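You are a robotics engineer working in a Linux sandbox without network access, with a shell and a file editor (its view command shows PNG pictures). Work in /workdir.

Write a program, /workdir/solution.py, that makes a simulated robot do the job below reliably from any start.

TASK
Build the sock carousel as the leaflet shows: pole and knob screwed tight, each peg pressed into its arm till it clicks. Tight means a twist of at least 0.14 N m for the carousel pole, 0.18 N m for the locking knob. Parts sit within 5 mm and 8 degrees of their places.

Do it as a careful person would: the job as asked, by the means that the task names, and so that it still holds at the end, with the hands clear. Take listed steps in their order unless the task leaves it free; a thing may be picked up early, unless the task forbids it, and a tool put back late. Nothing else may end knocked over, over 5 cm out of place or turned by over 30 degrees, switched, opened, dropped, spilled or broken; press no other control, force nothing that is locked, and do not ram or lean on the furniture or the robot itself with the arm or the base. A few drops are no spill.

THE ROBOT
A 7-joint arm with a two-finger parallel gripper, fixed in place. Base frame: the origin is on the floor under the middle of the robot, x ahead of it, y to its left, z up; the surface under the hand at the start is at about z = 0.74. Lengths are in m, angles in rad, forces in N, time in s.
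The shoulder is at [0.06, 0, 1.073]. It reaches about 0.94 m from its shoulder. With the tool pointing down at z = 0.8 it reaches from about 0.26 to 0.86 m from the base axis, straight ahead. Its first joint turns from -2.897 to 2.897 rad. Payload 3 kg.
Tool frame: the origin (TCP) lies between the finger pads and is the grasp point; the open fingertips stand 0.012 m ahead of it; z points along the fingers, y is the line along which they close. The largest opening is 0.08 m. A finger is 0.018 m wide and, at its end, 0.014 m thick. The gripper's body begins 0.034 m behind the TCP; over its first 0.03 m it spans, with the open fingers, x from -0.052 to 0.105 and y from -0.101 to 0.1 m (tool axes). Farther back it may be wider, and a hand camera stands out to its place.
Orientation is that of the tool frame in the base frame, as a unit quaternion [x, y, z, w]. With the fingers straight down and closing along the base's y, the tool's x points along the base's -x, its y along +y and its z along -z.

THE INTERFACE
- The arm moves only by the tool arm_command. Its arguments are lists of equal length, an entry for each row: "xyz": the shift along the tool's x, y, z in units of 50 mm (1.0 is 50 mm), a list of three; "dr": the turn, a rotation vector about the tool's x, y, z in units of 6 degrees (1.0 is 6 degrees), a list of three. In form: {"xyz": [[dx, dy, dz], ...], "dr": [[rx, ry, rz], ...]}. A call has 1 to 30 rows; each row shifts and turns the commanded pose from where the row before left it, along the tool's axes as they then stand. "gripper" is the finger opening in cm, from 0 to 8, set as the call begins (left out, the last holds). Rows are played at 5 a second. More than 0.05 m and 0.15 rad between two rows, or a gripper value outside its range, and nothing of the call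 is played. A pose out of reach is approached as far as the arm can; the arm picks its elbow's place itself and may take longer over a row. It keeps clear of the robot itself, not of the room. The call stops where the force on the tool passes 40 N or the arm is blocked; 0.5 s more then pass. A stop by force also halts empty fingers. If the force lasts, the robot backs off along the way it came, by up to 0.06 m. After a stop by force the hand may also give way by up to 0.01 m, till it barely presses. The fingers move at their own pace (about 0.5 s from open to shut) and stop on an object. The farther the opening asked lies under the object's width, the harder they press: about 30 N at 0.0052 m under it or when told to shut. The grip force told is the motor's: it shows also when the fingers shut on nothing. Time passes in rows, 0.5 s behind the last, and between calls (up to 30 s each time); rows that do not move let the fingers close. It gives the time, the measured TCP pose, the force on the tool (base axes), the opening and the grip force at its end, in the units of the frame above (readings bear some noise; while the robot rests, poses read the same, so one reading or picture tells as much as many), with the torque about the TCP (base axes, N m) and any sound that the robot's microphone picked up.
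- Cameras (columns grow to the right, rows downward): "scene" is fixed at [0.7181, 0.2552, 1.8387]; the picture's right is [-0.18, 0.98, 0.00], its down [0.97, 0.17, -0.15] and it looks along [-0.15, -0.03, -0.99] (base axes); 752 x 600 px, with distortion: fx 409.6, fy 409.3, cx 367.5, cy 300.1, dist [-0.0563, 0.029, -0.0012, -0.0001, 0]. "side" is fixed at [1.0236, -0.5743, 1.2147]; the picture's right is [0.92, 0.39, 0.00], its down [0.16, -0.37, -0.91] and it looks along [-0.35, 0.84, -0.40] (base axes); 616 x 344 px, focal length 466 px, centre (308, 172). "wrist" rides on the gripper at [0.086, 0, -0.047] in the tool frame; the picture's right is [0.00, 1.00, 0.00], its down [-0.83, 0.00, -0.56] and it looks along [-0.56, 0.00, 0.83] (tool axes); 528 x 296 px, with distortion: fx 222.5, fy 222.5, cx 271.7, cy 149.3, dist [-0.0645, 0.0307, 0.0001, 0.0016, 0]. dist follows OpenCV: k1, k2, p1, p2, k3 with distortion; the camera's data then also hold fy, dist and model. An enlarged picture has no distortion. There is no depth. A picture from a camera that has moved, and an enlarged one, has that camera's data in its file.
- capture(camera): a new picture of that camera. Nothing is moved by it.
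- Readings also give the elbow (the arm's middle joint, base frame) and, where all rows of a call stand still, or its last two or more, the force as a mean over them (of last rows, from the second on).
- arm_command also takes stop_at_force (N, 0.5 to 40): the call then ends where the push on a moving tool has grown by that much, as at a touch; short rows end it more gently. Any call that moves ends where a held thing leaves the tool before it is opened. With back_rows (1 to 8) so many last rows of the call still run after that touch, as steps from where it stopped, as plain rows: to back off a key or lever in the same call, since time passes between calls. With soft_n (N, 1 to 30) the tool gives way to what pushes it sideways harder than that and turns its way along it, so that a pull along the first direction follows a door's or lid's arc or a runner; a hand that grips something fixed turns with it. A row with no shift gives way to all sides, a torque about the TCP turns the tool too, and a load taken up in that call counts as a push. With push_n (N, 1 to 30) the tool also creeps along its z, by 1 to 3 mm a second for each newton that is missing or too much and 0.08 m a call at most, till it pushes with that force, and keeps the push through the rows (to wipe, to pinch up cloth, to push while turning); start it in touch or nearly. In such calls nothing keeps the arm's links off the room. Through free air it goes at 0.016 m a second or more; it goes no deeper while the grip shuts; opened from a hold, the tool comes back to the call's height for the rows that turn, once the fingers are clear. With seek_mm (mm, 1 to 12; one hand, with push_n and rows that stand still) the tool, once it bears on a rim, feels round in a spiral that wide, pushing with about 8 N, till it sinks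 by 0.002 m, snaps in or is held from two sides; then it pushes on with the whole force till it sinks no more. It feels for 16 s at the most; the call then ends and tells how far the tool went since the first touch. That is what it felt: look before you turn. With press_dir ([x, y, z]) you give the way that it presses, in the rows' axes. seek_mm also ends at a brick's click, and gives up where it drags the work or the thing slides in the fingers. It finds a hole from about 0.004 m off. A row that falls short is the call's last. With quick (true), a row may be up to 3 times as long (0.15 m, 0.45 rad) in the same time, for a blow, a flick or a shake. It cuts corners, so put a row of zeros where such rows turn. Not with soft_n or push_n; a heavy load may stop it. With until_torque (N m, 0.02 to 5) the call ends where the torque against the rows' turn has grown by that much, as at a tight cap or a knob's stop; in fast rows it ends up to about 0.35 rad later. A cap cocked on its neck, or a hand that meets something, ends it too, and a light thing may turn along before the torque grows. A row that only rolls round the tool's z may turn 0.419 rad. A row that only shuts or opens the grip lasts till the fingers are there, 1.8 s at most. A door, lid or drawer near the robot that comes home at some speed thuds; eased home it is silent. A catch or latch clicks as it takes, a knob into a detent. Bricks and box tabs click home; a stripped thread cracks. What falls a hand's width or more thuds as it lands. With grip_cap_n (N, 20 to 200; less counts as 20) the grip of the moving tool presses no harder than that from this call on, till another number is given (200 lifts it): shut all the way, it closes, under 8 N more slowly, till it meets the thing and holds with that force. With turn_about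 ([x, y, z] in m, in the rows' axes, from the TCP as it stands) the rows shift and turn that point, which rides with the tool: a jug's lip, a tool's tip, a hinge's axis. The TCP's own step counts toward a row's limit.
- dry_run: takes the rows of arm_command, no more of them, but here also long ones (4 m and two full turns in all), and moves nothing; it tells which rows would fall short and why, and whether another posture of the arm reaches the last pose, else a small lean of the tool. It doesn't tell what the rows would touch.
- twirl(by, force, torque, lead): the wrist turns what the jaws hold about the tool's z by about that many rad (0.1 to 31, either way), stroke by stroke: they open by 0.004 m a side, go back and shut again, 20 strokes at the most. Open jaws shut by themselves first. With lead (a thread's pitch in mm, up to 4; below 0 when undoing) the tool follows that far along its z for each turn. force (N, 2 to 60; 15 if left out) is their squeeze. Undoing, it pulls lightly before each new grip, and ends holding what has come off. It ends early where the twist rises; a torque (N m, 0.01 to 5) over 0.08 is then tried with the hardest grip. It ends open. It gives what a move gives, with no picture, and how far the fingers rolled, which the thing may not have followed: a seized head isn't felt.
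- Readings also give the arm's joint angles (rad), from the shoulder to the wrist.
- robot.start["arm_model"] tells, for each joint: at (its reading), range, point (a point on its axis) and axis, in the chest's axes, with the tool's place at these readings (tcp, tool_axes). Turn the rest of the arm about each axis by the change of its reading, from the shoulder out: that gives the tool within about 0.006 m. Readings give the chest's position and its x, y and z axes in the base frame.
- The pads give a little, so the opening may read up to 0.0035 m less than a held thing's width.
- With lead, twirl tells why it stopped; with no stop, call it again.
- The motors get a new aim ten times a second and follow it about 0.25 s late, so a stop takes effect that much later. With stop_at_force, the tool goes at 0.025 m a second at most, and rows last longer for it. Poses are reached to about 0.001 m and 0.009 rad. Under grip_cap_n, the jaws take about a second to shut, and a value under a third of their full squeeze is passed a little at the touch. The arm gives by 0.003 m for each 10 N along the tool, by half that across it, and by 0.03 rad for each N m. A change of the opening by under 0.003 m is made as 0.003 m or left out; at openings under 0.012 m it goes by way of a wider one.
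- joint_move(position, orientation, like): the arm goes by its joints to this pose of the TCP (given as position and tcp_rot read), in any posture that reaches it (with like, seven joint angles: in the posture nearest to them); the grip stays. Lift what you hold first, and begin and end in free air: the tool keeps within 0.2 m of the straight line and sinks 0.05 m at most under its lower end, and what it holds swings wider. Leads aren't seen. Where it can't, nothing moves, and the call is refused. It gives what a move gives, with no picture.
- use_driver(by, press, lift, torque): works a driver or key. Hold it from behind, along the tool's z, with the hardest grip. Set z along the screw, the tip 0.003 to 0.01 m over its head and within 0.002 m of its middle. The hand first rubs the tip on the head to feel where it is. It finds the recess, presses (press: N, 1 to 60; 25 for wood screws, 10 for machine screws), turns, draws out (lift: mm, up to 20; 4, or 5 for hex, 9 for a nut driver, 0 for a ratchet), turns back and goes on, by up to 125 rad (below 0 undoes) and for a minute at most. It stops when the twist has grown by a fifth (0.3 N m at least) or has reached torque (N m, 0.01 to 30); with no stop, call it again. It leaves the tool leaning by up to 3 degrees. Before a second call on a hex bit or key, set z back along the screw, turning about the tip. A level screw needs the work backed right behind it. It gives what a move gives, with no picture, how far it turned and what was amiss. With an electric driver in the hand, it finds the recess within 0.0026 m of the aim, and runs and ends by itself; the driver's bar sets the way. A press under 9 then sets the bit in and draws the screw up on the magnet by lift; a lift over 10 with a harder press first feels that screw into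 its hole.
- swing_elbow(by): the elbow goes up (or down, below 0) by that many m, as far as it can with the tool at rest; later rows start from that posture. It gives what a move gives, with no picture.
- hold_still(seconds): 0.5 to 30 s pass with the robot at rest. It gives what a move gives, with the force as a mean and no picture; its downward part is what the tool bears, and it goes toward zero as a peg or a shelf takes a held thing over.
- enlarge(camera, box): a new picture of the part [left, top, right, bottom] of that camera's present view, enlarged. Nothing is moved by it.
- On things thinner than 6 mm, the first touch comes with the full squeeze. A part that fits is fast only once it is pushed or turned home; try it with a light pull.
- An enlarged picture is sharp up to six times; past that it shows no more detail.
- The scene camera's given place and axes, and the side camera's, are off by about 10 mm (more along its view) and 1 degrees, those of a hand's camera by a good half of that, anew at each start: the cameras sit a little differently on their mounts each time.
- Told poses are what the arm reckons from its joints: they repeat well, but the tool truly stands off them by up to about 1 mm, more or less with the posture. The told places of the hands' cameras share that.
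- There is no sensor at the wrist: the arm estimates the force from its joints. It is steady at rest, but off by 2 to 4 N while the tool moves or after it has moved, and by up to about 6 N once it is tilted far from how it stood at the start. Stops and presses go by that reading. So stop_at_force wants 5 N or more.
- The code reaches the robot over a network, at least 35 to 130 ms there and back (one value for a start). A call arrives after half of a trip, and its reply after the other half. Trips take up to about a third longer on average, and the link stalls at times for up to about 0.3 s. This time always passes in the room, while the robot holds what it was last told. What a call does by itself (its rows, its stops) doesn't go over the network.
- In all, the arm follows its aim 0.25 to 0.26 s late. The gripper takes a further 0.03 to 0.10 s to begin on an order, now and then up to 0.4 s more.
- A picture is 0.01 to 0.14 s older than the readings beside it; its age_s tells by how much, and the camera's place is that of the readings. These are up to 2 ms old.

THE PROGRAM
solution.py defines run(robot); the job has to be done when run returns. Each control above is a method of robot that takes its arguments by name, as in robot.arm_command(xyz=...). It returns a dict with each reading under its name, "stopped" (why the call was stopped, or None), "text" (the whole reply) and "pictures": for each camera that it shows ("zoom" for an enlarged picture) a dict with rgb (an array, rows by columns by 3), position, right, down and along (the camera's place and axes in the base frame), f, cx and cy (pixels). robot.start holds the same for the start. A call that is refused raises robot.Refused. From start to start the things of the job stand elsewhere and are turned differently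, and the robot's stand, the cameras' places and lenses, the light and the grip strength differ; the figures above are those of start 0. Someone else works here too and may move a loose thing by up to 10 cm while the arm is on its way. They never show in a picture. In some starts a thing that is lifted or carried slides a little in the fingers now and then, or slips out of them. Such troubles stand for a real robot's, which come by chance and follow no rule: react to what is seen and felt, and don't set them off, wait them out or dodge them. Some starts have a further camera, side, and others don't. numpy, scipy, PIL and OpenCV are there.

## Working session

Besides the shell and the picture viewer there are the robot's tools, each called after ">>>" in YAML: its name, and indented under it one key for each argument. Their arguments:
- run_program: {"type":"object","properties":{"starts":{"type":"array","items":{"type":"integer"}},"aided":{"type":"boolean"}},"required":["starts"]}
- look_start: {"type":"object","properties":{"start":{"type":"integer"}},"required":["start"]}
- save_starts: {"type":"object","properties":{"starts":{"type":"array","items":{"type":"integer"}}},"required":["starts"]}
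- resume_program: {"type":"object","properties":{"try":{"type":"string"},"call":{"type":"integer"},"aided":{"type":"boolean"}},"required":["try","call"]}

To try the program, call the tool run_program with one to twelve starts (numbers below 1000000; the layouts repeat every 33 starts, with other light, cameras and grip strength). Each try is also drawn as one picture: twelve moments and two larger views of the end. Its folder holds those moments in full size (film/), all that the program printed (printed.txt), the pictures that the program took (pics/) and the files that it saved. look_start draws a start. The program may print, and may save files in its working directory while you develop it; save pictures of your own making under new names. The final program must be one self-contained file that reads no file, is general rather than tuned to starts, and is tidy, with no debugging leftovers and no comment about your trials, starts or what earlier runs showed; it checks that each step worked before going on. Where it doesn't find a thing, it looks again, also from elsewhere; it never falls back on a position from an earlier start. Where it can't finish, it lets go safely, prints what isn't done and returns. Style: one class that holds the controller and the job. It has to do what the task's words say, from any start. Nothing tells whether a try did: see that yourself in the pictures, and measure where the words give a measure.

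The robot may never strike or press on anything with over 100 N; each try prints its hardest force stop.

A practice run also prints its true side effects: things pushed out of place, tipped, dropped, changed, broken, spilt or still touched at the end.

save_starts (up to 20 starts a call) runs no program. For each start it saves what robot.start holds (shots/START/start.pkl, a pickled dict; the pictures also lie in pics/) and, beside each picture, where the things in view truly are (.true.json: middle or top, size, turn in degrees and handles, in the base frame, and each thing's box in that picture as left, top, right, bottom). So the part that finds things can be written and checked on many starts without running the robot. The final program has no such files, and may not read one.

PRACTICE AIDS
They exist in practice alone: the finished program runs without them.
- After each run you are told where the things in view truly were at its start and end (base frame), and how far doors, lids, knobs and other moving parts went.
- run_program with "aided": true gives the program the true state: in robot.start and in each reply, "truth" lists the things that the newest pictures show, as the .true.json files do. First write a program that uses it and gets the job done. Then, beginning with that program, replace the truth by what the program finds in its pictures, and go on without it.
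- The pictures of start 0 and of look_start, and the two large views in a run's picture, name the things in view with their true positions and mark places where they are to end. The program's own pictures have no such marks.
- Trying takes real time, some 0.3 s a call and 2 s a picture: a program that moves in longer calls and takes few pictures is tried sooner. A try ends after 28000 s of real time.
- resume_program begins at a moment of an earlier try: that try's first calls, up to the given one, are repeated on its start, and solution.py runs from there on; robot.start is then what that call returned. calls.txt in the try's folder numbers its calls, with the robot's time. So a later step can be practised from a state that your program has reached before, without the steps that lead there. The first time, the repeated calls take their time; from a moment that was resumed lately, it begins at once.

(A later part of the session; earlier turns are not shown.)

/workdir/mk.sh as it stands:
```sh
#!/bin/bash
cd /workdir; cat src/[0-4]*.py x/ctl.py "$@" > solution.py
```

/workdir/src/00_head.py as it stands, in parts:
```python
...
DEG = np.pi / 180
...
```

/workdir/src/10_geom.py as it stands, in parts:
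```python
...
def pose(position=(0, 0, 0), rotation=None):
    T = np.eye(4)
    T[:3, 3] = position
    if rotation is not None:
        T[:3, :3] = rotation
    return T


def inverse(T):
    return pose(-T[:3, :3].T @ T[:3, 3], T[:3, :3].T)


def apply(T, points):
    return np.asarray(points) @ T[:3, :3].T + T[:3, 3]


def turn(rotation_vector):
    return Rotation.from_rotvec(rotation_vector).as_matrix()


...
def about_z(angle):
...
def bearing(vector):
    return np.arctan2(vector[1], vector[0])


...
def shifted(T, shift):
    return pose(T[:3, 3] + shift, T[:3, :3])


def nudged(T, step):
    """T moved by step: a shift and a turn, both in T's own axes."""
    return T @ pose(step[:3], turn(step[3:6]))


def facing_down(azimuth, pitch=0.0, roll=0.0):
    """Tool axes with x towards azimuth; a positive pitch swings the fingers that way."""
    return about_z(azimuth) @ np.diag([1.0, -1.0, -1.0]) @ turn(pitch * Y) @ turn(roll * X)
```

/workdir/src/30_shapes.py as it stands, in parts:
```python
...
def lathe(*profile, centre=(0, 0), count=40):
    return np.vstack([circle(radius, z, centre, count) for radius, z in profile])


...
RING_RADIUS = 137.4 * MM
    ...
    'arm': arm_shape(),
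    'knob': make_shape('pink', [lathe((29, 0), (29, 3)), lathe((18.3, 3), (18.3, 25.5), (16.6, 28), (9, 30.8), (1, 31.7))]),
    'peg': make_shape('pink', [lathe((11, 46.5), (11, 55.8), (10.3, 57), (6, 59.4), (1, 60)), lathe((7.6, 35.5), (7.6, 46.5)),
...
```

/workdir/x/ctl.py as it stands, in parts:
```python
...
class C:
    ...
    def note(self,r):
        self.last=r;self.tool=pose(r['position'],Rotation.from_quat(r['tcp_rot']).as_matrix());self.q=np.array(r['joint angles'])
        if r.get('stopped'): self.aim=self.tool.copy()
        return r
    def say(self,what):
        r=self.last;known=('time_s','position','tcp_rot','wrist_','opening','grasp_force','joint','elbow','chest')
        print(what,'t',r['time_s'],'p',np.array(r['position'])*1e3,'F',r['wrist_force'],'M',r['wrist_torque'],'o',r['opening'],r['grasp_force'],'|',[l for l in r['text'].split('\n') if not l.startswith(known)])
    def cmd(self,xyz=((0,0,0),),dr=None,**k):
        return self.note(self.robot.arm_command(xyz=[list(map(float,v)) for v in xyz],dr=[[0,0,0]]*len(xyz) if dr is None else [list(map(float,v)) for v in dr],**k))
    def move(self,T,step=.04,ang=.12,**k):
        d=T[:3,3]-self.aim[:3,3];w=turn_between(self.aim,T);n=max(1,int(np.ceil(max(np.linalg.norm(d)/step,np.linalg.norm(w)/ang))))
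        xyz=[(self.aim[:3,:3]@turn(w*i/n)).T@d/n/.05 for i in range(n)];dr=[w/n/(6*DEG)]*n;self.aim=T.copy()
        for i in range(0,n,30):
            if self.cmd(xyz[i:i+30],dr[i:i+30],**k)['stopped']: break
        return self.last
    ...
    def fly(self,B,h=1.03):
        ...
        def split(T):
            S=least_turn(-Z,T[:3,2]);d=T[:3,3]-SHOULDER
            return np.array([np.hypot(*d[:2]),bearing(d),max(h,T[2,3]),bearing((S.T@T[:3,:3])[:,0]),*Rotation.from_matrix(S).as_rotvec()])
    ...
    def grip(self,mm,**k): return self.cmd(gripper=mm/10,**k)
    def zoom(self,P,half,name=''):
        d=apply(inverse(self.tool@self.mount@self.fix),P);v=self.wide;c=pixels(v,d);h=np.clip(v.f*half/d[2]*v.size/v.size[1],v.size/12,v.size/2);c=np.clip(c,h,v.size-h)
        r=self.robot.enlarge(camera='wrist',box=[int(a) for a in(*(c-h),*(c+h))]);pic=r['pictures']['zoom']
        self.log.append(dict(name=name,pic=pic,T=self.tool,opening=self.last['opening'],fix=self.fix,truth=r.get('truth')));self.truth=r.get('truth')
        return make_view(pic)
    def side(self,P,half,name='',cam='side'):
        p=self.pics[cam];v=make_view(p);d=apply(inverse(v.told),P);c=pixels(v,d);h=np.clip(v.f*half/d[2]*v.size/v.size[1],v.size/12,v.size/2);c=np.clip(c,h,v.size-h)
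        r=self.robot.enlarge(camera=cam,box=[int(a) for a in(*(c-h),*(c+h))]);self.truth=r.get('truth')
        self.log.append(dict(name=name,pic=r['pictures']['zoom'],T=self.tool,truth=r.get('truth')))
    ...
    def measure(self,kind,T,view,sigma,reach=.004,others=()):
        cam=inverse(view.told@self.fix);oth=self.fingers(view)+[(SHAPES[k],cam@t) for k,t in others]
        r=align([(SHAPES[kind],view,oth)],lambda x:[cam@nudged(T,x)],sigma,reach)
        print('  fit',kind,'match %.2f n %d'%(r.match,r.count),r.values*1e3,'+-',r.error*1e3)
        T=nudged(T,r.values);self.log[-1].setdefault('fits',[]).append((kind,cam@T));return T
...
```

View /workdir/v/a.png

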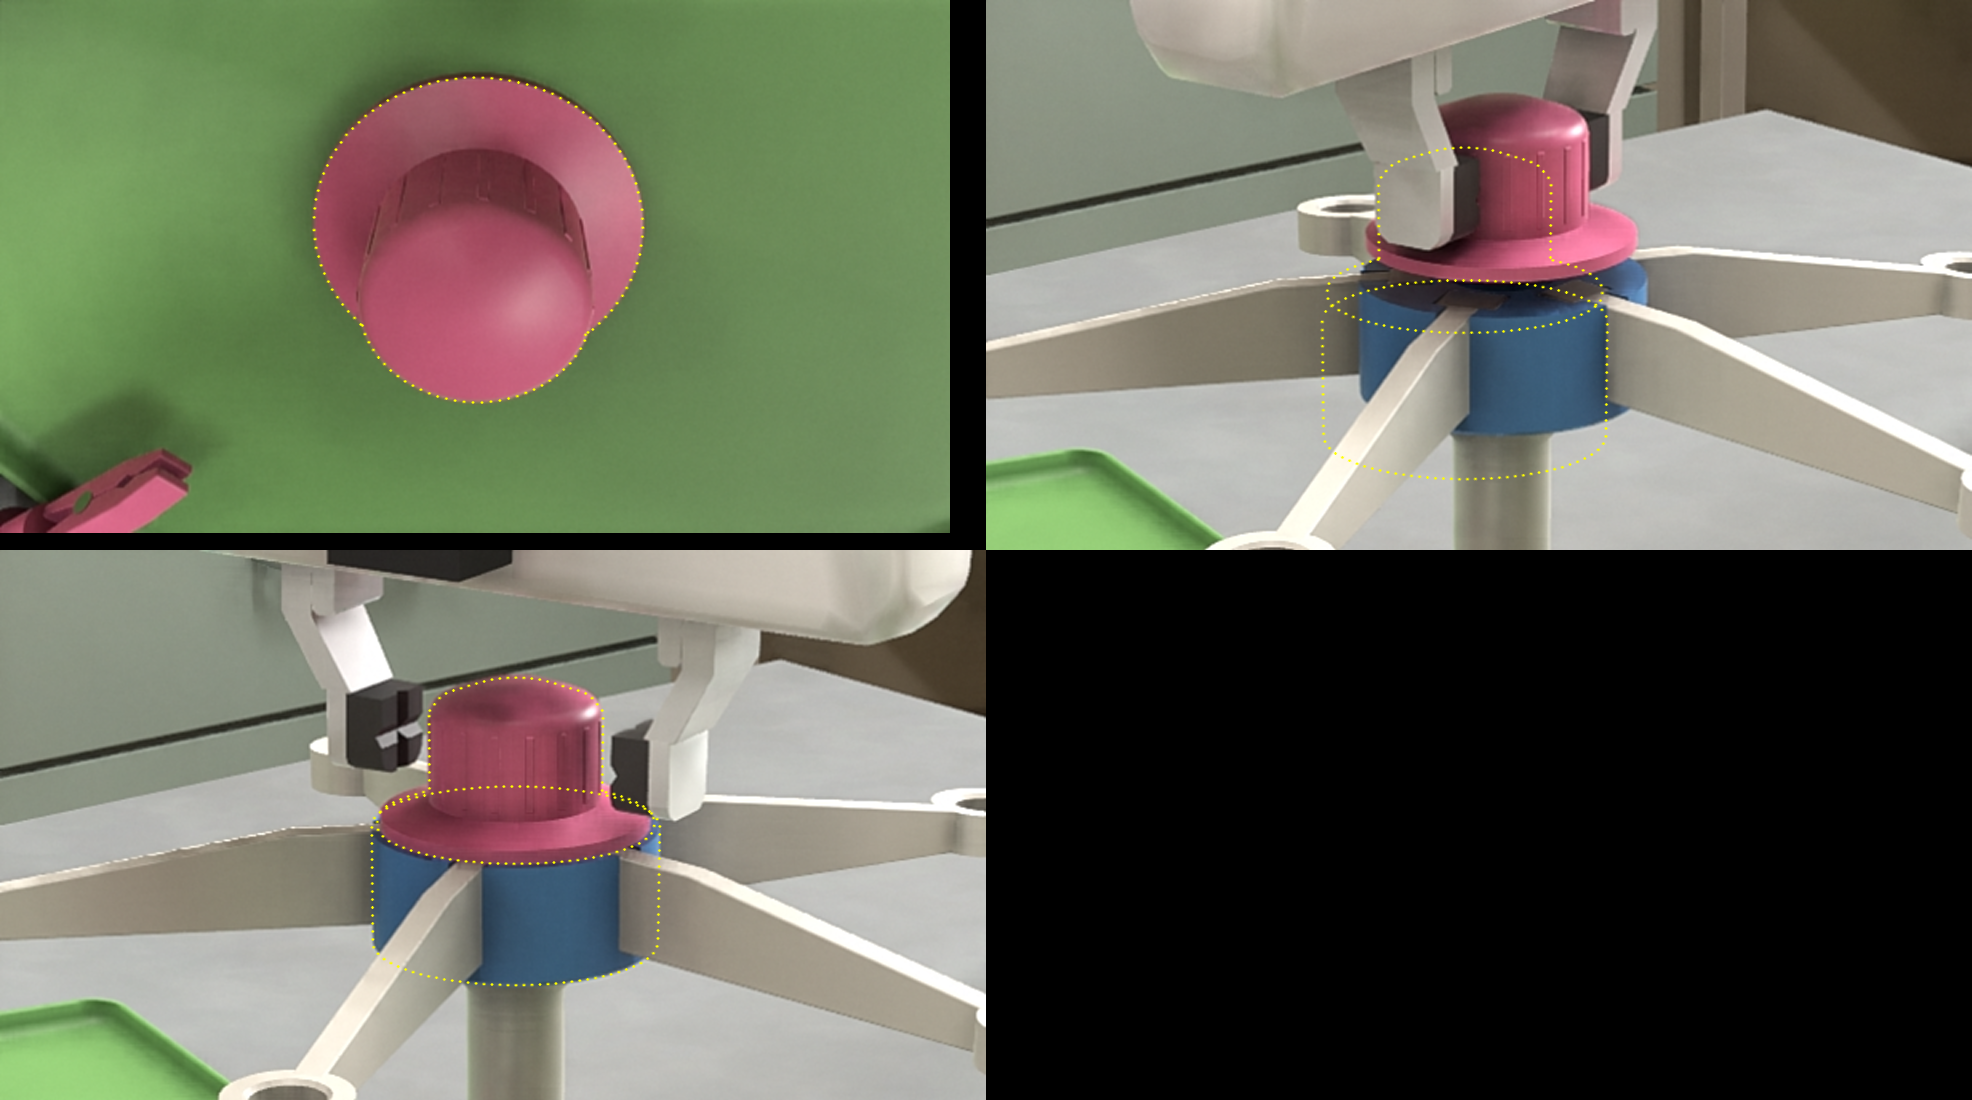

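```bash
cd /workdir; python - <<'E'
s=open('src/30_shapes.py').read()
s=s.replace("[lathe((29, 0), (29, 3)), lathe((18.3, 3), (18.3, 25.5), (16.6, 28), (9, 30.8), (1, 31.7))]","[lathe((30.3, 0), (30.3, 2.3), (19, 6)), lathe((19, 6), (19, 25.5), (17.2, 28), (9, 31), (1, 32))]")
open('src/30_shapes.py','w').write(s)
E
cat > x/e10.py <<'E'
def job(c):
    c.pics=pickle.load(open('/workdir/shots/16/start.pkl','rb'))['pictures'];c.fix=nudged(np.eye(4),[0.0033,0.0052,0.0073,-0.0071,-0.0036,-0.0025])
    F=np.array([.4494,.384,.74]);az=bearing(F)+np.pi;c.side(F+.12*Z,.13)
    def st(w):
        t=c.last['truth'];g=lambda n:[a for a in t if n in a['name']][0]
        print(w,'q7 %.0f Mz'%(c.q[6]/DEG),c.last['wrist_torque'][2],'F',c.last['wrist_force'],[(n,g(n)['yaw']) for n in('knob','hub','pole','foot')],g('knob')['centre'],[a['tilt'] for a in t if 'carousel arm' in a['name']],c.last['stopped'],[l for l in c.last['text'].split('\n') if 'sound' in l or 'hear' in l])
    st('start');n=int((c.q[6]+3.0)/.4);c.cmd([(0,0,0)]*n,[(0,0,-3.8)]*n);c.grip(0);st('grip')
    for i in range(24):
        c.cmd([(0,0,0)],[(0,0,1.7)]);st('cw')
    c.side(F+.18*Z,.04,'knobon');c.grip(55);c.aim=c.tool.copy();c.move(shifted(c.aim,.06*Z));c.side(F+.12*Z,.13);st('end')
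E
./mk.sh x/e10.py
```

```text
(no output)
```

>>> resume_program:
  try: "013_start16"
  call: 210
  aided: true

```text
start 16: the program crashed; ended at 639 s after 2 calls; force stops 0; side effects: none; picture: runs/014_start16/film.png
truly, at the start (base frame, m): weighted carousel foot middle [0.45, 0.385, 0.761], turned 40.0 degrees; slotted hub middle [0.736, 0.283, 0.764], turned 16.0 degrees; carousel arm middle [0.104, 0.447, 0.755], turned -45.0 degrees; carousel arm middle [0.143, 0.487, 0.755], turned -45.0 degrees; carousel arm middle [0.183, 0.526, 0.755], turned -45.0 degrees; carousel arm middle [0.223, 0.566, 0.755], turned -45.0 degrees; carousel arm middle [0.262, 0.605, 0.755], turned -45.0 degrees; carousel pole middle [0.806, 0.201, 0.83], turned -44.0 degrees; locking knob middle [0.705, 0.187, 0.76], turned -147.0 degrees; swivel peg middle [0.542, 0.17, 0.777], turned -44.0 degrees; swivel peg middle [0.578, 0.136, 0.777], turned -44.0 degrees; swivel peg middle [0.789, 0.119, 0.759], turned 48.0 degrees; swivel peg middle [0.789, 0.066, 0.749], turned -30.0 degrees; swivel peg middle [0.672, 0.079, 0.752], turned 81.0 degrees; green arm tray middle [0.183, 0.526, 0.746], turned -45.0 degrees
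truly, at the end (base frame, m): weighted carousel foot middle [0.45, 0.384, 0.761], turned 40.0 degrees; slotted hub middle [0.45, 0.384, 0.91], turned 124.0 degrees; carousel arm middle [0.371, 0.361, 0.903], turned -163.0 degrees; carousel arm middle [0.404, 0.452, 0.903], turned 124.0 degrees; carousel arm middle [0.5, 0.449, 0.903], turned 53.0 degrees; carousel arm middle [0.527, 0.356, 0.903], turned -20.0 degrees; carousel arm middle [0.448, 0.302, 0.903], turned -91.0 degrees; carousel pole middle [0.45, 0.384, 0.856], turned -17.0 degrees; locking knob middle [0.45, 0.384, 0.933], turned -85.0 degrees; swivel peg middle [0.542, 0.17, 0.777], turned -44.0 degrees; swivel peg middle [0.578, 0.136, 0.777], turned -44.0 degrees; swivel peg middle [0.789, 0.119, 0.759], turned 48.0 degrees; swivel peg middle [0.789, 0.066, 0.749], turned -30.0 degrees; swivel peg middle [0.672, 0.079, 0.752], turned 81.0 degrees; green arm tray middle [0.183, 0.526, 0.746], turned -45.0 degrees; green peg tray middle [0.686, 0.177, 0.767], turned -44.0 degrees
start q7 -198 Mz 0.02 F [0.0, -0.3, 2.1] [('knob', -85.0), ('hub', 124.0), ('pole', -17.0), ('foot', 40.0)] [0.45, 0.384, 0.933] [3, 3, 3, 3, 3] None []
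Traceback (most recent call last):
  File "solution.py", line 523, in run
    try: job(c)
         ~~~^^^
  File "solution.py", line 531, in job
    st('start');n=int((c.q[6]+3.0)/.4);c.cmd([(0,0,0)]*n,[(0,0,-3.8)]*n);c.grip(0);st('grip')
                                       ~~~~~^^^^^^^^^^^^^^^^^^^^^^^^^^^^
  File "solution.py", line 466, in cmd
    return self.note(self.robot.arm_command(xyz=[list(map(float,v)) for v in xyz],dr=[[0,0,0]]*len(xyz) if dr is None else [list(map(float,v)) for v in dr],**k))
                     ~~~~~~~~~~~~~~~~~~~~~~^^^^^^^^^^^^^^^^^^^^^^^^^^^^^^^^^^^^^^^^^^^^^^^^^^^^^^^^^^^^^^^^^^^^^^^^^^^^^^^^^^^^^^^^^^^^^^^^^^^^^^^^^^^^^^^^^^^^^
Refused: xyz must be a list of 1 to 30 entries
```

```bash
cd /workdir; head -15 runs/014_start16/printed.txt | cut -c1-200; tail -1 runs/014_start16/calls.txt
```

```text
start q7 -198 Mz 0.02 F [0.0, -0.3, 2.1] [('knob', -85.0), ('hub', 124.0), ('pole', -17.0), ('foot', 40.0)] [0.45, 0.384, 0.933] [3, 3, 3, 3, 3] None []
Traceback (most recent call last):
  File "solution.py", line 523, in run
    try: job(c)
         ~~~^^^
  File "solution.py", line 531, in job
    st('start');n=int((c.q[6]+3.0)/.4);c.cmd([(0,0,0)]*n,[(0,0,-3.8)]*n);c.grip(0);st('grip')
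                                       ~~~~~^^^^^^^^^^^^^^^^^^^^^^^^^^^^
  File "solution.py", line 466, in cmd
    return self.note(self.robot.arm_command(xyz=[list(map(float,v)) for v in xyz],dr=[[0,0,0]]*len(xyz) if dr is None else [list(map(float,v)) for v in dr],**k))
                     ~~~~~~~~~~~~~~~~~~~~~~^^^^^^^^^^^^^^^^^^^^^^^^^^^^^^^^^^^^^^^^^^^^^^^^^^^^^^^^^^^^^^^^^^^^^^^^^^^^^^^^^^^^^^^^^^^^^^^^^^^^^^^^^^^^^^^^^^^^^
211 638.6 s enlarge
```

```bash
cd /workdir; sed -i 's/n=int((c.q\[6\]+3.0)\/.4);c.cmd(\[(0,0,0)\]\*n,\[(0,0,-3.8)\]\*n);//' x/e10.py; ./mk.sh x/e10.py
```

```text
(no output)
```

>>> resume_program:
  try: "013_start16"
  call: 210
  aided: true

```text
start 16: the program ran to its end; ended at 664 s after 30 calls; force stops 0; side effects: none; picture: runs/015_start16/film.png
truly, at the start (base frame, m): weighted carousel foot middle [0.45, 0.385, 0.761], turned 40.0 degrees; slotted hub middle [0.736, 0.283, 0.764], turned 16.0 degrees; carousel arm middle [0.104, 0.447, 0.755], turned -45.0 degrees; carousel arm middle [0.143, 0.487, 0.755], turned -45.0 degrees; carousel arm middle [0.183, 0.526, 0.755], turned -45.0 degrees; carousel arm middle [0.223, 0.566, 0.755], turned -45.0 degrees; carousel arm middle [0.262, 0.605, 0.755], turned -45.0 degrees; carousel pole middle [0.806, 0.201, 0.83], turned -44.0 degrees; locking knob middle [0.705, 0.187, 0.76], turned -147.0 degrees; swivel peg middle [0.542, 0.17, 0.777], turned -44.0 degrees; swivel peg middle [0.578, 0.136, 0.777], turned -44.0 degrees; swivel peg middle [0.789, 0.119, 0.759], turned 48.0 degrees; swivel peg middle [0.789, 0.066, 0.749], turned -30.0 degrees; swivel peg middle [0.672, 0.079, 0.752], turned 81.0 degrees; green arm tray middle [0.183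, 0.526, 0.746], turned -45.0 degrees
truly, at the end (base frame, m): weighted carousel foot middle [0.446, 0.403, 0.761], turned 19.0 degrees; slotted hub middle [0.446, 0.403, 0.91], turned 116.0 degrees; carousel arm middle [0.364, 0.394, 0.904], turned -174.0 degrees; carousel arm middle [0.412, 0.478, 0.904], turned 113.0 degrees; carousel arm middle [0.505, 0.461, 0.904], turned 45.0 degrees; carousel arm middle [0.52, 0.367, 0.904], turned -26.0 degrees; carousel arm middle [0.434, 0.321, 0.904], turned -97.0 degrees; carousel pole middle [0.446, 0.403, 0.856], turned -30.0 degrees; locking knob middle [0.446, 0.403, 0.933], turned -170.0 degrees; swivel peg middle [0.542, 0.17, 0.777], turned -44.0 degrees; swivel peg middle [0.578, 0.136, 0.777], turned -44.0 degrees; swivel peg middle [0.789, 0.119, 0.759], turned 48.0 degrees; swivel peg middle [0.789, 0.066, 0.749], turned -30.0 degrees; swivel peg middle [0.672, 0.079, 0.752], turned 81.0 degrees; green arm tray middle [0.183, 0.526, 0.746], turned -45.0 degrees; green peg tray middle [0.686, 0.177, 0.767], turned -44.0 degrees
103 Mz 0.4 F [-1.7, -1.6, 1.4] [('knob', 175.0), ('hub', 124.0), ('pole', -17.0), ('foot', 40.0)] [0.45, 0.384, 0.933] [2, 2, 2, 2, 1] None []
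cw q7 -93 Mz 0.24 F [-1.6, -4.4, 1.1] [('knob', 172.0), ('hub', 121.0), ('pole', -19.0), ('foot', 37.0)] [0.447, 0.385, 0.933] [1, 2, 2, 2, 1] None []
cw q7 -83 Mz 0.21 F [-3.3, -1.4, 1.2] [('knob', 169.0), ('hub', 118.0), ('pole', -22.0), ('foot', 34.0)] [0.445, 0.388, 0.933] [1, 2, 2, 2, 1] None []
cw q7 -73 Mz 0.49 F [-4.4, -3.3, 2.1] [('knob', 166.0), ('hub', 115.0), ('pole', -25.0), ('foot', 31.0)] [0.444, 0.389, 0.933] [1, 2, 2, 2, 1] None []
cw q7 -63 Mz 0.15 F [-6.1, -1.2, 2.6] [('knob', 163.0), ('hub', 112.0), ('pole', -28.0), ('foot', 28.0)] [0.443, 0.393, 0.933] [1, 1, 2, 2, 1] None []
cw q7 -53 Mz 0.36 F [-4.4, -2.4, 2.5] [('knob', 159.0), ('hub', 108.0), ('pole', -32.0), ('foot', 24.0)] [0.446, 0.395, 0.933] [1, 2, 2, 2, 1] None []
cw q7 -43 Mz 0.03 F [-3.5, -6.8, 1.6] [('knob', 156.0), ('hub', 105.0), ('pole', -35.0), ('foot', 21.0)] [0.448, 0.402, 0.935] [2, 3, 3, 2, 0] None []
cw q7 -34 Mz -0.05 F [-2.2, -4.3, 1.2] [('knob', -164.0), ('hub', 118.0), ('pole', -27.0), ('foot', 21.0)] [0.448, 0.407, 0.936] [3, 4, 4, 2, 0] stopped in row 1: the held thing left the tool; the commanded pose is now the measured one []
cw q7 -24 Mz 0.05 F [-2.0, -6.8, 2.5] [('knob', -164.0), ('hub', 118.0), ('pole', -27.0), ('foot', 21.0)] [0.45, 0.408, 0.936] [3, 4, 4, 3, 1] None []
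cw q7 -14 Mz 0.11 F [-3.1, -7.7, 3.1] [('knob', -164.0), ('hub', 118.0), ('pole', -27.0), ('foot', 21.0)] [0.451, 0.409, 0.937] [3, 4, 5, 3, 1] None []
cw q7 -4 Mz 0.09 F [-4.3, -7.5, 3.4] [('knob', -164.0), ('hub', 118.0), ('pole', -27.0), ('foot', 21.0)] [0.453, 0.41, 0.937] [3, 5, 5, 4, 2] None []
cw q7 6 Mz 0.13 F [-6.3, -8.8, 7.0] [('knob', -165.0), ('hub', 118.0), ('pole', -27.0), ('foot', 21.0)] [0.456, 0.411, 0.938] [3, 5, 6, 5, 3] None []
cw q7 16 Mz -0.07 F [-7.0, -8.0, 9.8] [('knob', -168.0), ('hub', 118.0), ('pole', -27.0), ('foot', 21.0)] [0.459, 0.412, 0.939] [4, 6, 7, 6, 4] None []
cw q7 26 Mz -0.05 F [-8.7, -9.5, 9.9] [('knob', -167.0), ('hub', 118.0), ('pole', -27.0), ('foot', 21.0)] [0.462, 0.412, 0.94] [4, 6, 8, 7, 4] None []
cw q7 36 Mz -0.1 F [-9.0, -7.0, 10.3] [('knob', -168.0), ('hub', 118.0), ('pole', -27.0), ('foot', 21.0)] [0.465, 0.412, 0.941] [5, 7, 8, 7, 5] None []
end q7 34 Mz -0.13 F [-1.6, -1.4, -0.4] [('knob', -170.0), ('hub', 116.0), ('pole', -30.0), ('foot', 19.0)] [0.446, 0.403, 0.933] [2, 2, 2, 2, 2] None []
```

```bash
cd /workdir; head -17 runs/015_start16/printed.txt | cut -c1-200; tail -1 runs/015_start16/calls.txt
```

```text
start q7 -198 Mz 0.02 F [0.0, -0.3, 2.1] [('knob', -85.0), ('hub', 124.0), ('pole', -17.0), ('foot', 40.0)] [0.45, 0.384, 0.933] [3, 3, 3, 3, 3] None []
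grip q7 -198 Mz -0.01 F [-0.2, -0.3, 2.1] [('knob', -85.0), ('hub', 124.0), ('pole', -17.0), ('foot', 40.0)] [0.45, 0.384, 0.933] [3, 3, 3, 3, 3] None []
cw q7 -189 Mz 0.0 F [-0.7, -1.0, 1.3] [('knob', -95.0), ('hub', 124.0), ('pole', -17.0), ('foot', 40.0)] [0.45, 0.384, 0.933] [3, 3, 3, 2, 3] None []
cw q7 -179 Mz -0.21 F [-1.5, -2.2, 0.1] [('knob', -105.0), ('hub', 124.0), ('pole', -17.0), ('foot', 40.0)] [0.45, 0.384, 0.933] [2, 2, 2, 2, 2] None []
cw q7 -170 Mz 0.01 F [-3.5, -0.6, 1.6] [('knob', -115.0), ('hub', 124.0), ('pole', -17.0), ('foot', 40.0)] [0.45, 0.384, 0.933] [2, 2, 2, 2, 2] None []
cw q7 -161 Mz -0.01 F [0.3, 0.0, 0.1] [('knob', -125.0), ('hub', 124.0), ('pole', -17.0), ('foot', 40.0)] [0.45, 0.384, 0.933] [2, 2, 2, 2, 2] None []
cw q7 -151 Mz -0.15 F [-1.9, -0.8, 0.7] [('knob', -136.0), ('hub', 124.0), ('pole', -17.0), ('foot', 40.0)] [0.45, 0.384, 0.933] [2, 2, 2, 2, 2] None []
cw q7 -142 Mz -0.14 F [-0.9, -1.3, 0.4] [('knob', -146.0), ('hub', 124.0), ('pole', -17.0), ('foot', 40.0)] [0.45, 0.384, 0.933] [2, 2, 2, 2, 2] None []
cw q7 -132 Mz -0.1 F [-2.0, -1.3, 1.6] [('knob', -156.0), ('hub', 124.0), ('pole', -17.0), ('foot', 40.0)] [0.45, 0.384, 0.933] [2, 2, 2, 2, 2] None []
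cw q7 -122 Mz -0.12 F [-2.3, 1.6, 2.3] [('knob', -166.0), ('hub', 124.0), ('pole', -17.0), ('foot', 40.0)] [0.45, 0.384, 0.933] [2, 2, 2, 2, 2] None []
cw q7 -113 Mz 0.01 F [-2.6, -0.2, 1.4] [('knob', -177.0), ('hub', 124.0), ('pole', -17.0), ('foot', 40.0)] [0.45, 0.384, 0.933] [1, 2, 2, 2, 1] None []
cw q7 -103 Mz 0.4 F [-1.7, -1.6, 1.4] [('knob', 175.0), ('hub', 124.0), ('pole', -17.0), ('foot', 40.0)] [0.45, 0.384, 0.933] [2, 2, 2, 2, 1] None []
cw q7 -93 Mz 0.24 F [-1.6, -4.4, 1.1] [('knob', 172.0), ('hub', 121.0), ('pole', -19.0), ('foot', 37.0)] [0.447, 0.385, 0.933] [1, 2, 2, 2, 1] None []
cw q7 -83 Mz 0.21 F [-3.3, -1.4, 1.2] [('knob', 169.0), ('hub', 118.0), ('pole', -22.0), ('foot', 34.0)] [0.445, 0.388, 0.933] [1, 2, 2, 2, 1] None []
cw q7 -73 Mz 0.49 F [-4.4, -3.3, 2.1] [('knob', 166.0), ('hub', 115.0), ('pole', -25.0), ('foot', 31.0)] [0.444, 0.389, 0.933] [1, 2, 2, 2, 1] None []
cw q7 -63 Mz 0.15 F [-6.1, -1.2, 2.6] [('knob', 163.0), ('hub', 112.0), ('pole', -28.0), ('foot', 28.0)] [0.443, 0.393, 0.933] [1, 1, 2, 2, 1] None []
cw q7 -53 Mz 0.36 F [-4.4, -2.4, 2.5] [('knob', 159.0), ('hub', 108.0), ('pole', -32.0), ('foot', 24.0)] [0.446, 0.395, 0.933] [1, 2, 2, 2, 1] None []
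240 664.0 s enlarge
```

```bash
cd /workdir; cat > x/e11.py <<'E'
def job(c):
    c.pics=pickle.load(open('/workdir/shots/16/start.pkl','rb'))['pictures'];c.fix=nudged(np.eye(4),[0.0033,0.0052,0.0073,-0.0071,-0.0036,-0.0025])
    F=np.array([.4494,.384,.74]);az=bearing(F)+np.pi;c.side(F+.12*Z,.13)
    def st(w):
        t=c.last['truth'];g=lambda n:[a for a in t if n in a['name']][0]
        print(w,'t',c.last['time_s'],'q7 %.0f Mz'%(c.q[6]/DEG),c.last['wrist_torque'][2],'F',c.last['wrist_force'],c.last['grasp_force'],[g(n)['yaw'] for n in('knob','hub','pole','foot')],g('knob')['centre'],str(c.last['stopped'])[:70],[l for l in c.last['text'].split('\n') if 'sound' in l or 'hear' in l or 'twist' in l or 'stro' in l])
    c.grip(0,grip_cap_n=20);st('grip')
    c.cmd([(0,0,0)]*12,[(0,0,2)]*12,until_torque=.15);st('cw')
    for i in range(3):
        c.cmd([(0,0,0)]*2,[(0,0,1.5)]*2);st('slip')
    c.cmd([(0,0,0)]*6,[(0,0,-2)]*6,until_torque=.15);st('ccw')
    c.cmd([(0,0,0)]*6,[(0,0,-2)]*6,until_torque=.15);st('ccw')
    c.cmd([(0,0,0)]*12,[(0,0,3.9)]*12,until_torque=.15);st('cw fast')
    c.cmd([(0,0,0)]*6,[(0,0,-3)]*6);st('ccw')
    c.cmd([(0,0,0)]*25,[(0,0,1)]*25,until_torque=.2);st('cw slow')
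    c.cmd([(0,0,0)]*6,[(0,0,-3)]*6);st('ccw')
    c.note(c.robot.twirl(by=4.0,force=12,torque=.25,lead=1.25));st('twirl')
    c.grip(55);c.aim=c.tool.copy();c.move(shifted(c.aim,.06*Z));c.side(F+.12*Z,.13);st('end')
E
./mk.sh x/e11.py
```

```text
(no output)
```

>>> resume_program:
  try: "013_start16"
  call: 210
  aided: true

```text
start 16: the program ran to its end; ended at 681 s after 16 calls; force stops 0; side effects: none; picture: runs/016_start16/film.png
truly, at the start (base frame, m): weighted carousel foot middle [0.45, 0.385, 0.761], turned 40.0 degrees; slotted hub middle [0.736, 0.283, 0.764], turned 16.0 degrees; carousel arm middle [0.104, 0.447, 0.755], turned -45.0 degrees; carousel arm middle [0.143, 0.487, 0.755], turned -45.0 degrees; carousel arm middle [0.183, 0.526, 0.755], turned -45.0 degrees; carousel arm middle [0.223, 0.566, 0.755], turned -45.0 degrees; carousel arm middle [0.262, 0.605, 0.755], turned -45.0 degrees; carousel pole middle [0.806, 0.201, 0.83], turned -44.0 degrees; locking knob middle [0.705, 0.187, 0.76], turned -147.0 degrees; swivel peg middle [0.542, 0.17, 0.777], turned -44.0 degrees; swivel peg middle [0.578, 0.136, 0.777], turned -44.0 degrees; swivel peg middle [0.789, 0.119, 0.759], turned 48.0 degrees; swivel peg middle [0.789, 0.066, 0.749], turned -30.0 degrees; swivel peg middle [0.672, 0.079, 0.752], turned 81.0 degrees; green arm tray middle [0.183, 0.526, 0.746], turned -45.0 degrees
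truly, at the end (base frame, m): weighted carousel foot middle [0.44, 0.386, 0.761], turned 28.0 degrees; slotted hub middle [0.44, 0.386, 0.91], turned 113.0 degrees; carousel arm middle [0.357, 0.379, 0.904], turned -175.0 degrees; carousel arm middle [0.408, 0.462, 0.904], turned 113.0 degrees; carousel arm middle [0.502, 0.44, 0.904], turned 42.0 degrees; carousel arm middle [0.51, 0.344, 0.904], turned -31.0 degrees; carousel arm middle [0.421, 0.306, 0.904], turned -102.0 degrees; carousel pole middle [0.44, 0.386, 0.856], turned -28.0 degrees; locking knob middle [0.44, 0.386, 0.933], turned 165.0 degrees; swivel peg middle [0.542, 0.17, 0.777], turned -44.0 degrees; swivel peg middle [0.578, 0.136, 0.777], turned -44.0 degrees; swivel peg middle [0.789, 0.119, 0.759], turned 48.0 degrees; swivel peg middle [0.789, 0.066, 0.749], turned -30.0 degrees; swivel peg middle [0.672, 0.079, 0.752], turned 81.0 degrees; green arm tray middle [0.183, 0.526, 0.746], turned -45.0 degrees; green peg tray middle [0.686, 0.177, 0.767], turned -44.0 degrees
grip t 640.0 q7 -198 Mz 0.0 F [0.0, -0.3, 2.3] 18.3 [-85.0, 124.0, -17.0, 40.0] [0.45, 0.384, 0.933] None []
cw t 641.1 q7 -187 Mz 0.01 F [-2.6, -1.4, 1.5] 18.8 [-96.0, 124.0, -17.0, 40.0] [0.45, 0.384, 0.933] stopped in row 3: the torque grew by the amount asked; the commanded p []
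slip t 642.1 q7 -171 Mz 0.02 F [-0.6, 1.0, 0.9] 18.6 [-114.0, 124.0, -17.0, 40.0] [0.45, 0.384, 0.933] None []
slip t 643.2 q7 -154 Mz 0.09 F [0.4, -0.7, 0.5] 18.5 [-132.0, 124.0, -17.0, 40.0] [0.45, 0.384, 0.933] None []
slip t 644.2 q7 -137 Mz -0.08 F [-1.4, -4.0, 1.7] 18.0 [-150.0, 124.0, -17.0, 40.0] [0.45, 0.384, 0.933] None []
ccw t 646.0 q7 -204 Mz 0.08 F [0.1, 1.0, 0.4] 18.5 [-78.0, 124.0, -17.0, 40.0] [0.45, 0.384, 0.933] None []
ccw t 649.6 q7 -209 Mz -0.11 F [1.0, -5.7, -0.6] 18.1 [-43.0, 122.0, -19.0, 38.0] [0.446, 0.385, 0.935] stopped in row 3: the torque grew by the amount asked; the commanded p []
cw fast t 650.7 q7 -187 Mz 0.14 F [-0.4, -4.1, 0.1] 18.5 [-65.0, 121.0, -20.0, 37.0] [0.445, 0.384, 0.934] stopped in row 3: the torque grew by the amount asked; the commanded p []
ccw t 652.2 q7 -209 Mz -0.06 F [0.3, -4.3, -0.3] 18.0 [-43.0, 120.0, -20.0, 36.0] [0.444, 0.384, 0.934] None []
cw slow t 660.7 q7 -61 Mz 0.08 F [-0.1, 3.3, -3.7] 18.2 [167.0, 111.0, -29.0, 27.0] [0.443, 0.388, 0.933] None []
ccw t 662.5 q7 -167 Mz -0.14 F [-3.4, -0.3, -3.0] 18.3 [-85.0, 114.0, -26.0, 30.0] [0.441, 0.385, 0.933] None []
twirl t 678.0 q7 -108 Mz 0.07 F [-0.6, -0.3, 0.7] 0.0 [165.0, 113.0, -28.0, 28.0] [0.44, 0.386, 0.933] the twist at the wrist rose to the torque asked for ['strokes: 3', 'stopped: the twist at the wrist rose to the torque asked for']
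end t 680.4 q7 -109 Mz 0.06 F [-1.2, 0.1, -1.2] 0.0 [165.0, 113.0, -28.0, 28.0] [0.44, 0.386, 0.933] None []
```

```bash
cd /workdir; head -4 runs/016_start16/printed.txt | cut -c1-250; tail -1 runs/016_start16/calls.txt
```

```text
grip t 640.0 q7 -198 Mz 0.0 F [0.0, -0.3, 2.3] 18.3 [-85.0, 124.0, -17.0, 40.0] [0.45, 0.384, 0.933] None []
cw t 641.1 q7 -187 Mz 0.01 F [-2.6, -1.4, 1.5] 18.8 [-96.0, 124.0, -17.0, 40.0] [0.45, 0.384, 0.933] stopped in row 3: the torque grew by the amount asked; the commanded p []
slip t 642.1 q7 -171 Mz 0.02 F [-0.6, 1.0, 0.9] 18.6 [-114.0, 124.0, -17.0, 40.0] [0.45, 0.384, 0.933] None []
slip t 643.2 q7 -154 Mz 0.09 F [0.4, -0.7, 0.5] 18.5 [-132.0, 124.0, -17.0, 40.0] [0.45, 0.384, 0.933] None []
226 680.5 s enlarge
```

```bash
cd /workdir; cat > x/e12.py <<'E'
def job(c):
    c.pics=pickle.load(open('/workdir/shots/16/start.pkl','rb'))['pictures'];c.fix=nudged(np.eye(4),[0.0033,0.0052,0.0073,-0.0071,-0.0036,-0.0025])
    F=np.array([.44,.386,.74]);az=bearing(F)+np.pi;c.side(F+.12*Z,.13)
    def st(w):
        t=c.last['truth'];g=lambda n:[a for a in t if n in a['name']][0]
        print(w,'z %.1f'%(c.tool[2,3]*1e3),'F',c.last['wrist_force'],[(g(n)['yaw'],g(n)['tilt']) for n in('knob','hub','pole','foot')],[(a['centre'],a['tilt']) for a in t if 'swivel' in a['name'] and a['centre'][2]>.83],[a['tilt'] for a in t if 'carousel arm' in a['name']],str(c.last['stopped'])[:30],[l for l in c.last['text'].split('\n') if 'sound' in l or 'hear' in l or 'click' in l],[k for k in c.last if 'sou' in k])
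    c.grip(40,grip_cap_n=200)
    for k,(P,ya) in enumerate([((.578,.136),-102),((.542,.17),-31)]):
        peg=pose([*P,.747],about_z(-44*DEG));G=pose([0,0,.0605],facing_down(np.pi))
        c.fly(shifted(peg@G,.06*Z),1.02);peg=c.measure('peg',peg,c.zoom(peg[:3,3]+.045*Z,.04,'peg'),[.003,.003,.0005,.002,.002,1e-4])
        c.move(shifted(peg@G,.02*Z));c.move(peg@G,stop_at_force=10);c.grip(0);c.say('grip');held=inverse(c.tool)@peg
        arm=pose(F+.157*Z,about_z(ya*DEG)@turn(2*DEG*Y));ring=apply(arm,[RING_RADIUS,0,.01])
        c.fly(pose(ring+.066*Z,facing_down((ya+180+[90,0][k])*DEG)),1.04)
        v=c.zoom(c.tool[:3,3]-.04*Z,.06,'hover');Pg=c.measure('peg',c.tool@held,v,[.001,.0005,.001,.02,.01,.1]);held=inverse(c.tool)@Pg
        arm=c.measure('arm',arm,v,[.002,.003,.001,.005,.02,.02],others=[('peg',Pg)]);ring=apply(arm,[RING_RADIUS,0,.01]);print(ring,Pg[:3,3])
        c.move(shifted(c.aim,(ring-Pg[:3,3])*(1,1,0)));c.side(ring,.05,'pre');c.move(shifted(c.aim,-.056*Z),step=.005,stop_at_force=5);c.side(ring,.05,'touch');c.side(F+.12*Z,.13);st('touch');print('depth',(ring-(c.tool@held)[:3,3])*1e3)
        for i in range(14):
            c.move(shifted(c.aim,-.0015*Z));st('push')
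            if c.last['wrist_force'][2]>21 or 'click' in c.last['text']: break
        print(c.last['text'])
        c.side(ring,.05,'pressed');c.side(F+.12*Z,.13);c.move(shifted(c.aim,.005*Z));st('back');c.grip(40);c.move(shifted(c.aim,.05*Z));c.side(ring,.05,'free');c.side(F+.12*Z,.13);st('free')
E
./mk.sh x/e12.py
```

```text
(no output)
```

>>> resume_program:
  try: "016_start16"
  call: 226
  aided: true

```text
start 16: the program ran to its end; ended at 735 s after 54 calls; force stops 0; side effects: none; picture: runs/017_start16/film.png
truly, at the start (base frame, m): weighted carousel foot middle [0.45, 0.385, 0.761], turned 40.0 degrees; slotted hub middle [0.736, 0.283, 0.764], turned 16.0 degrees; carousel arm middle [0.104, 0.447, 0.755], turned -45.0 degrees; carousel arm middle [0.143, 0.487, 0.755], turned -45.0 degrees; carousel arm middle [0.183, 0.526, 0.755], turned -45.0 degrees; carousel arm middle [0.223, 0.566, 0.755], turned -45.0 degrees; carousel arm middle [0.262, 0.605, 0.755], turned -45.0 degrees; carousel pole middle [0.806, 0.201, 0.83], turned -44.0 degrees; locking knob middle [0.705, 0.187, 0.76], turned -147.0 degrees; swivel peg middle [0.542, 0.17, 0.777], turned -44.0 degrees; swivel peg middle [0.578, 0.136, 0.777], turned -44.0 degrees; swivel peg middle [0.789, 0.119, 0.759], turned 48.0 degrees; swivel peg middle [0.789, 0.066, 0.749], turned -30.0 degrees; swivel peg middle [0.672, 0.079, 0.752], turned 81.0 degrees; green arm tray middle [0.183, 0.526, 0.746], turned -45.0 degrees
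truly, at the end (base frame, m): weighted carousel foot middle [0.44, 0.387, 0.761], turned 28.0 degrees; slotted hub middle [0.44, 0.387, 0.91], turned 113.0 degrees; carousel arm middle [0.358, 0.379, 0.904], turned -174.0 degrees; carousel arm middle [0.408, 0.462, 0.905], turned 113.0 degrees; carousel arm middle [0.502, 0.441, 0.904], turned 42.0 degrees; carousel arm middle [0.509, 0.342, 0.904], turned -33.0 degrees; carousel arm middle [0.422, 0.307, 0.904], turned -102.0 degrees; carousel pole middle [0.44, 0.387, 0.856], turned -28.0 degrees; locking knob middle [0.44, 0.387, 0.933], turned 166.0 degrees; swivel peg middle [0.554, 0.312, 0.885], turned -34.0 degrees; swivel peg middle [0.411, 0.253, 0.885], turned -11.0 degrees; swivel peg middle [0.788, 0.119, 0.759], turned 48.0 degrees; swivel peg middle [0.789, 0.066, 0.749], turned -30.0 degrees; swivel peg middle [0.672, 0.079, 0.752], turned 81.0 degrees; green peg tray middle [0.686, 0.177, 0.767], turned -44.0 degrees; leaflet middle [0.832, 0.485, 0.873], turned -49.0 degrees
n 85 [-1.1451  0.5512 -0.0909  0.0588 -1.1113  5.778 ] +- [ 0.9183  0.6787  0.9472  4.9815 10.9798  6.3131]
[0.5577 0.3168 0.9023] [0.5583 0.3156 0.9083]
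touch z 915.0 F [0.7, -0.4, 2.9] [(166.0, 0), (113.0, 0), (-28.0, 0), (28.0, 0)] [([0.558, 0.317, 0.884], 0), ([0.411, 0.253, 0.885], 2)] [2, 1, 2, 3, 2] stopped in row 12: the force o [] []
depth [-0.2759  0.6717 46.9272]
push z 914.5 F [0.3, -0.9, 5.0] [(166.0, 0), (113.0, 0), (-28.0, 0), (28.0, 0)] [([0.558, 0.317, 0.884], 0), ([0.411, 0.253, 0.885], 2)] [2, 1, 2, 3, 2] None [] []
push z 914.3 F [0.0, -0.9, 7.4] [(166.0, 0), (113.0, 0), (-28.0, 0), (28.0, 0)] [([0.558, 0.317, 0.884], 0), ([0.411, 0.253, 0.885], 2)] [1, 1, 2, 3, 2] None [] []
push z 914.0 F [1.4, -1.5, 9.7] [(166.0, 0), (113.0, 0), (-28.0, 0), (28.0, 0)] [([0.558, 0.317, 0.883], 0), ([0.411, 0.253, 0.885], 2)] [1, 1, 2, 3, 2] None [] []
push z 913.3 F [1.0, -1.8, 12.2] [(166.0, 0), (113.0, 0), (-28.0, 0), (28.0, 0)] [([0.558, 0.318, 0.883], 0), ([0.411, 0.253, 0.885], 2)] [1, 1, 2, 3, 2] None [] []
push z 912.6 F [1.3, -0.6, 13.2] [(166.0, 0), (113.0, 0), (-28.0, 0), (28.0, 0)] [([0.557, 0.318, 0.882], 3), ([0.411, 0.253, 0.885], 2)] [1, 1, 2, 3, 2] None ['heard: snap'] []
push z 912.4 F [0.9, -1.5, 14.7] [(166.0, 0), (113.0, 0), (-28.0, 0), (28.0, 0)] [([0.558, 0.318, 0.882], 3), ([0.411, 0.253, 0.885], 2)] [1, 1, 2, 3, 2] None [] []
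push z 912.0 F [0.3, -1.6, 18.8] [(166.0, 0), (113.0, 0), (-27.0, 0), (28.0, 0)] [([0.558, 0.319, 0.882], 3), ([0.411, 0.253, 0.885], 2)] [1, 1, 2, 3, 2] None [] []
push z 911.9 F [1.4, -0.7, 21.1] [(166.0, 0), (113.0, 0), (-28.0, 0), (28.0, 0)] [([0.558, 0.319, 0.881], 3), ([0.411, 0.253, 0.885], 2)] [1, 1, 2, 3, 2] None [] []
time_s: 730.9
position: [0.5586, 0.3178, 0.9119]
tcp_rot: [0.266, 0.964, 0.002, 0.003]
wrist_force: [1.4, -0.7, 21.1]
wrist_torque: [-0.3, 0.17, 0.06]
opening: 0.0207
grasp_force: 30.2
joint angles: [-0.415, 0.634, 1.058, 2.021, -0.717, 0.908, 1.573]
elbow: [0.2899, -0.0231, 1.3039]
joints allow a turn about the tool's z of: [0.698, -5.411]
chest position: [-0.0003, -0.0003, 1.0731]
chest axes: [[1.0, 0.0, 0.0003], [0.0, 1.0, 0.0002], [-0.0003, -0.0002, 1.0]]
back z 912.5 F [2.3, 0.4, 11.1] [(166.0, 0), (113.0, 0), (-28.0, 0), (28.0, 0)] [([0.558, 0.318, 0.882], 3), ([0.411, 0.253, 0.885], 2)] [1, 1, 2, 3, 2] None [] []
free z 958.2 F [-1.5, -0.8, 0.6] [(166.0, 0), (113.0, 0), (-28.0, 0), (28.0, 0)] [([0.554, 0.312, 0.885], 2), ([0.411, 0.253, 0.885], 2)] [2, 2, 2, 2, 2] None [] []
```

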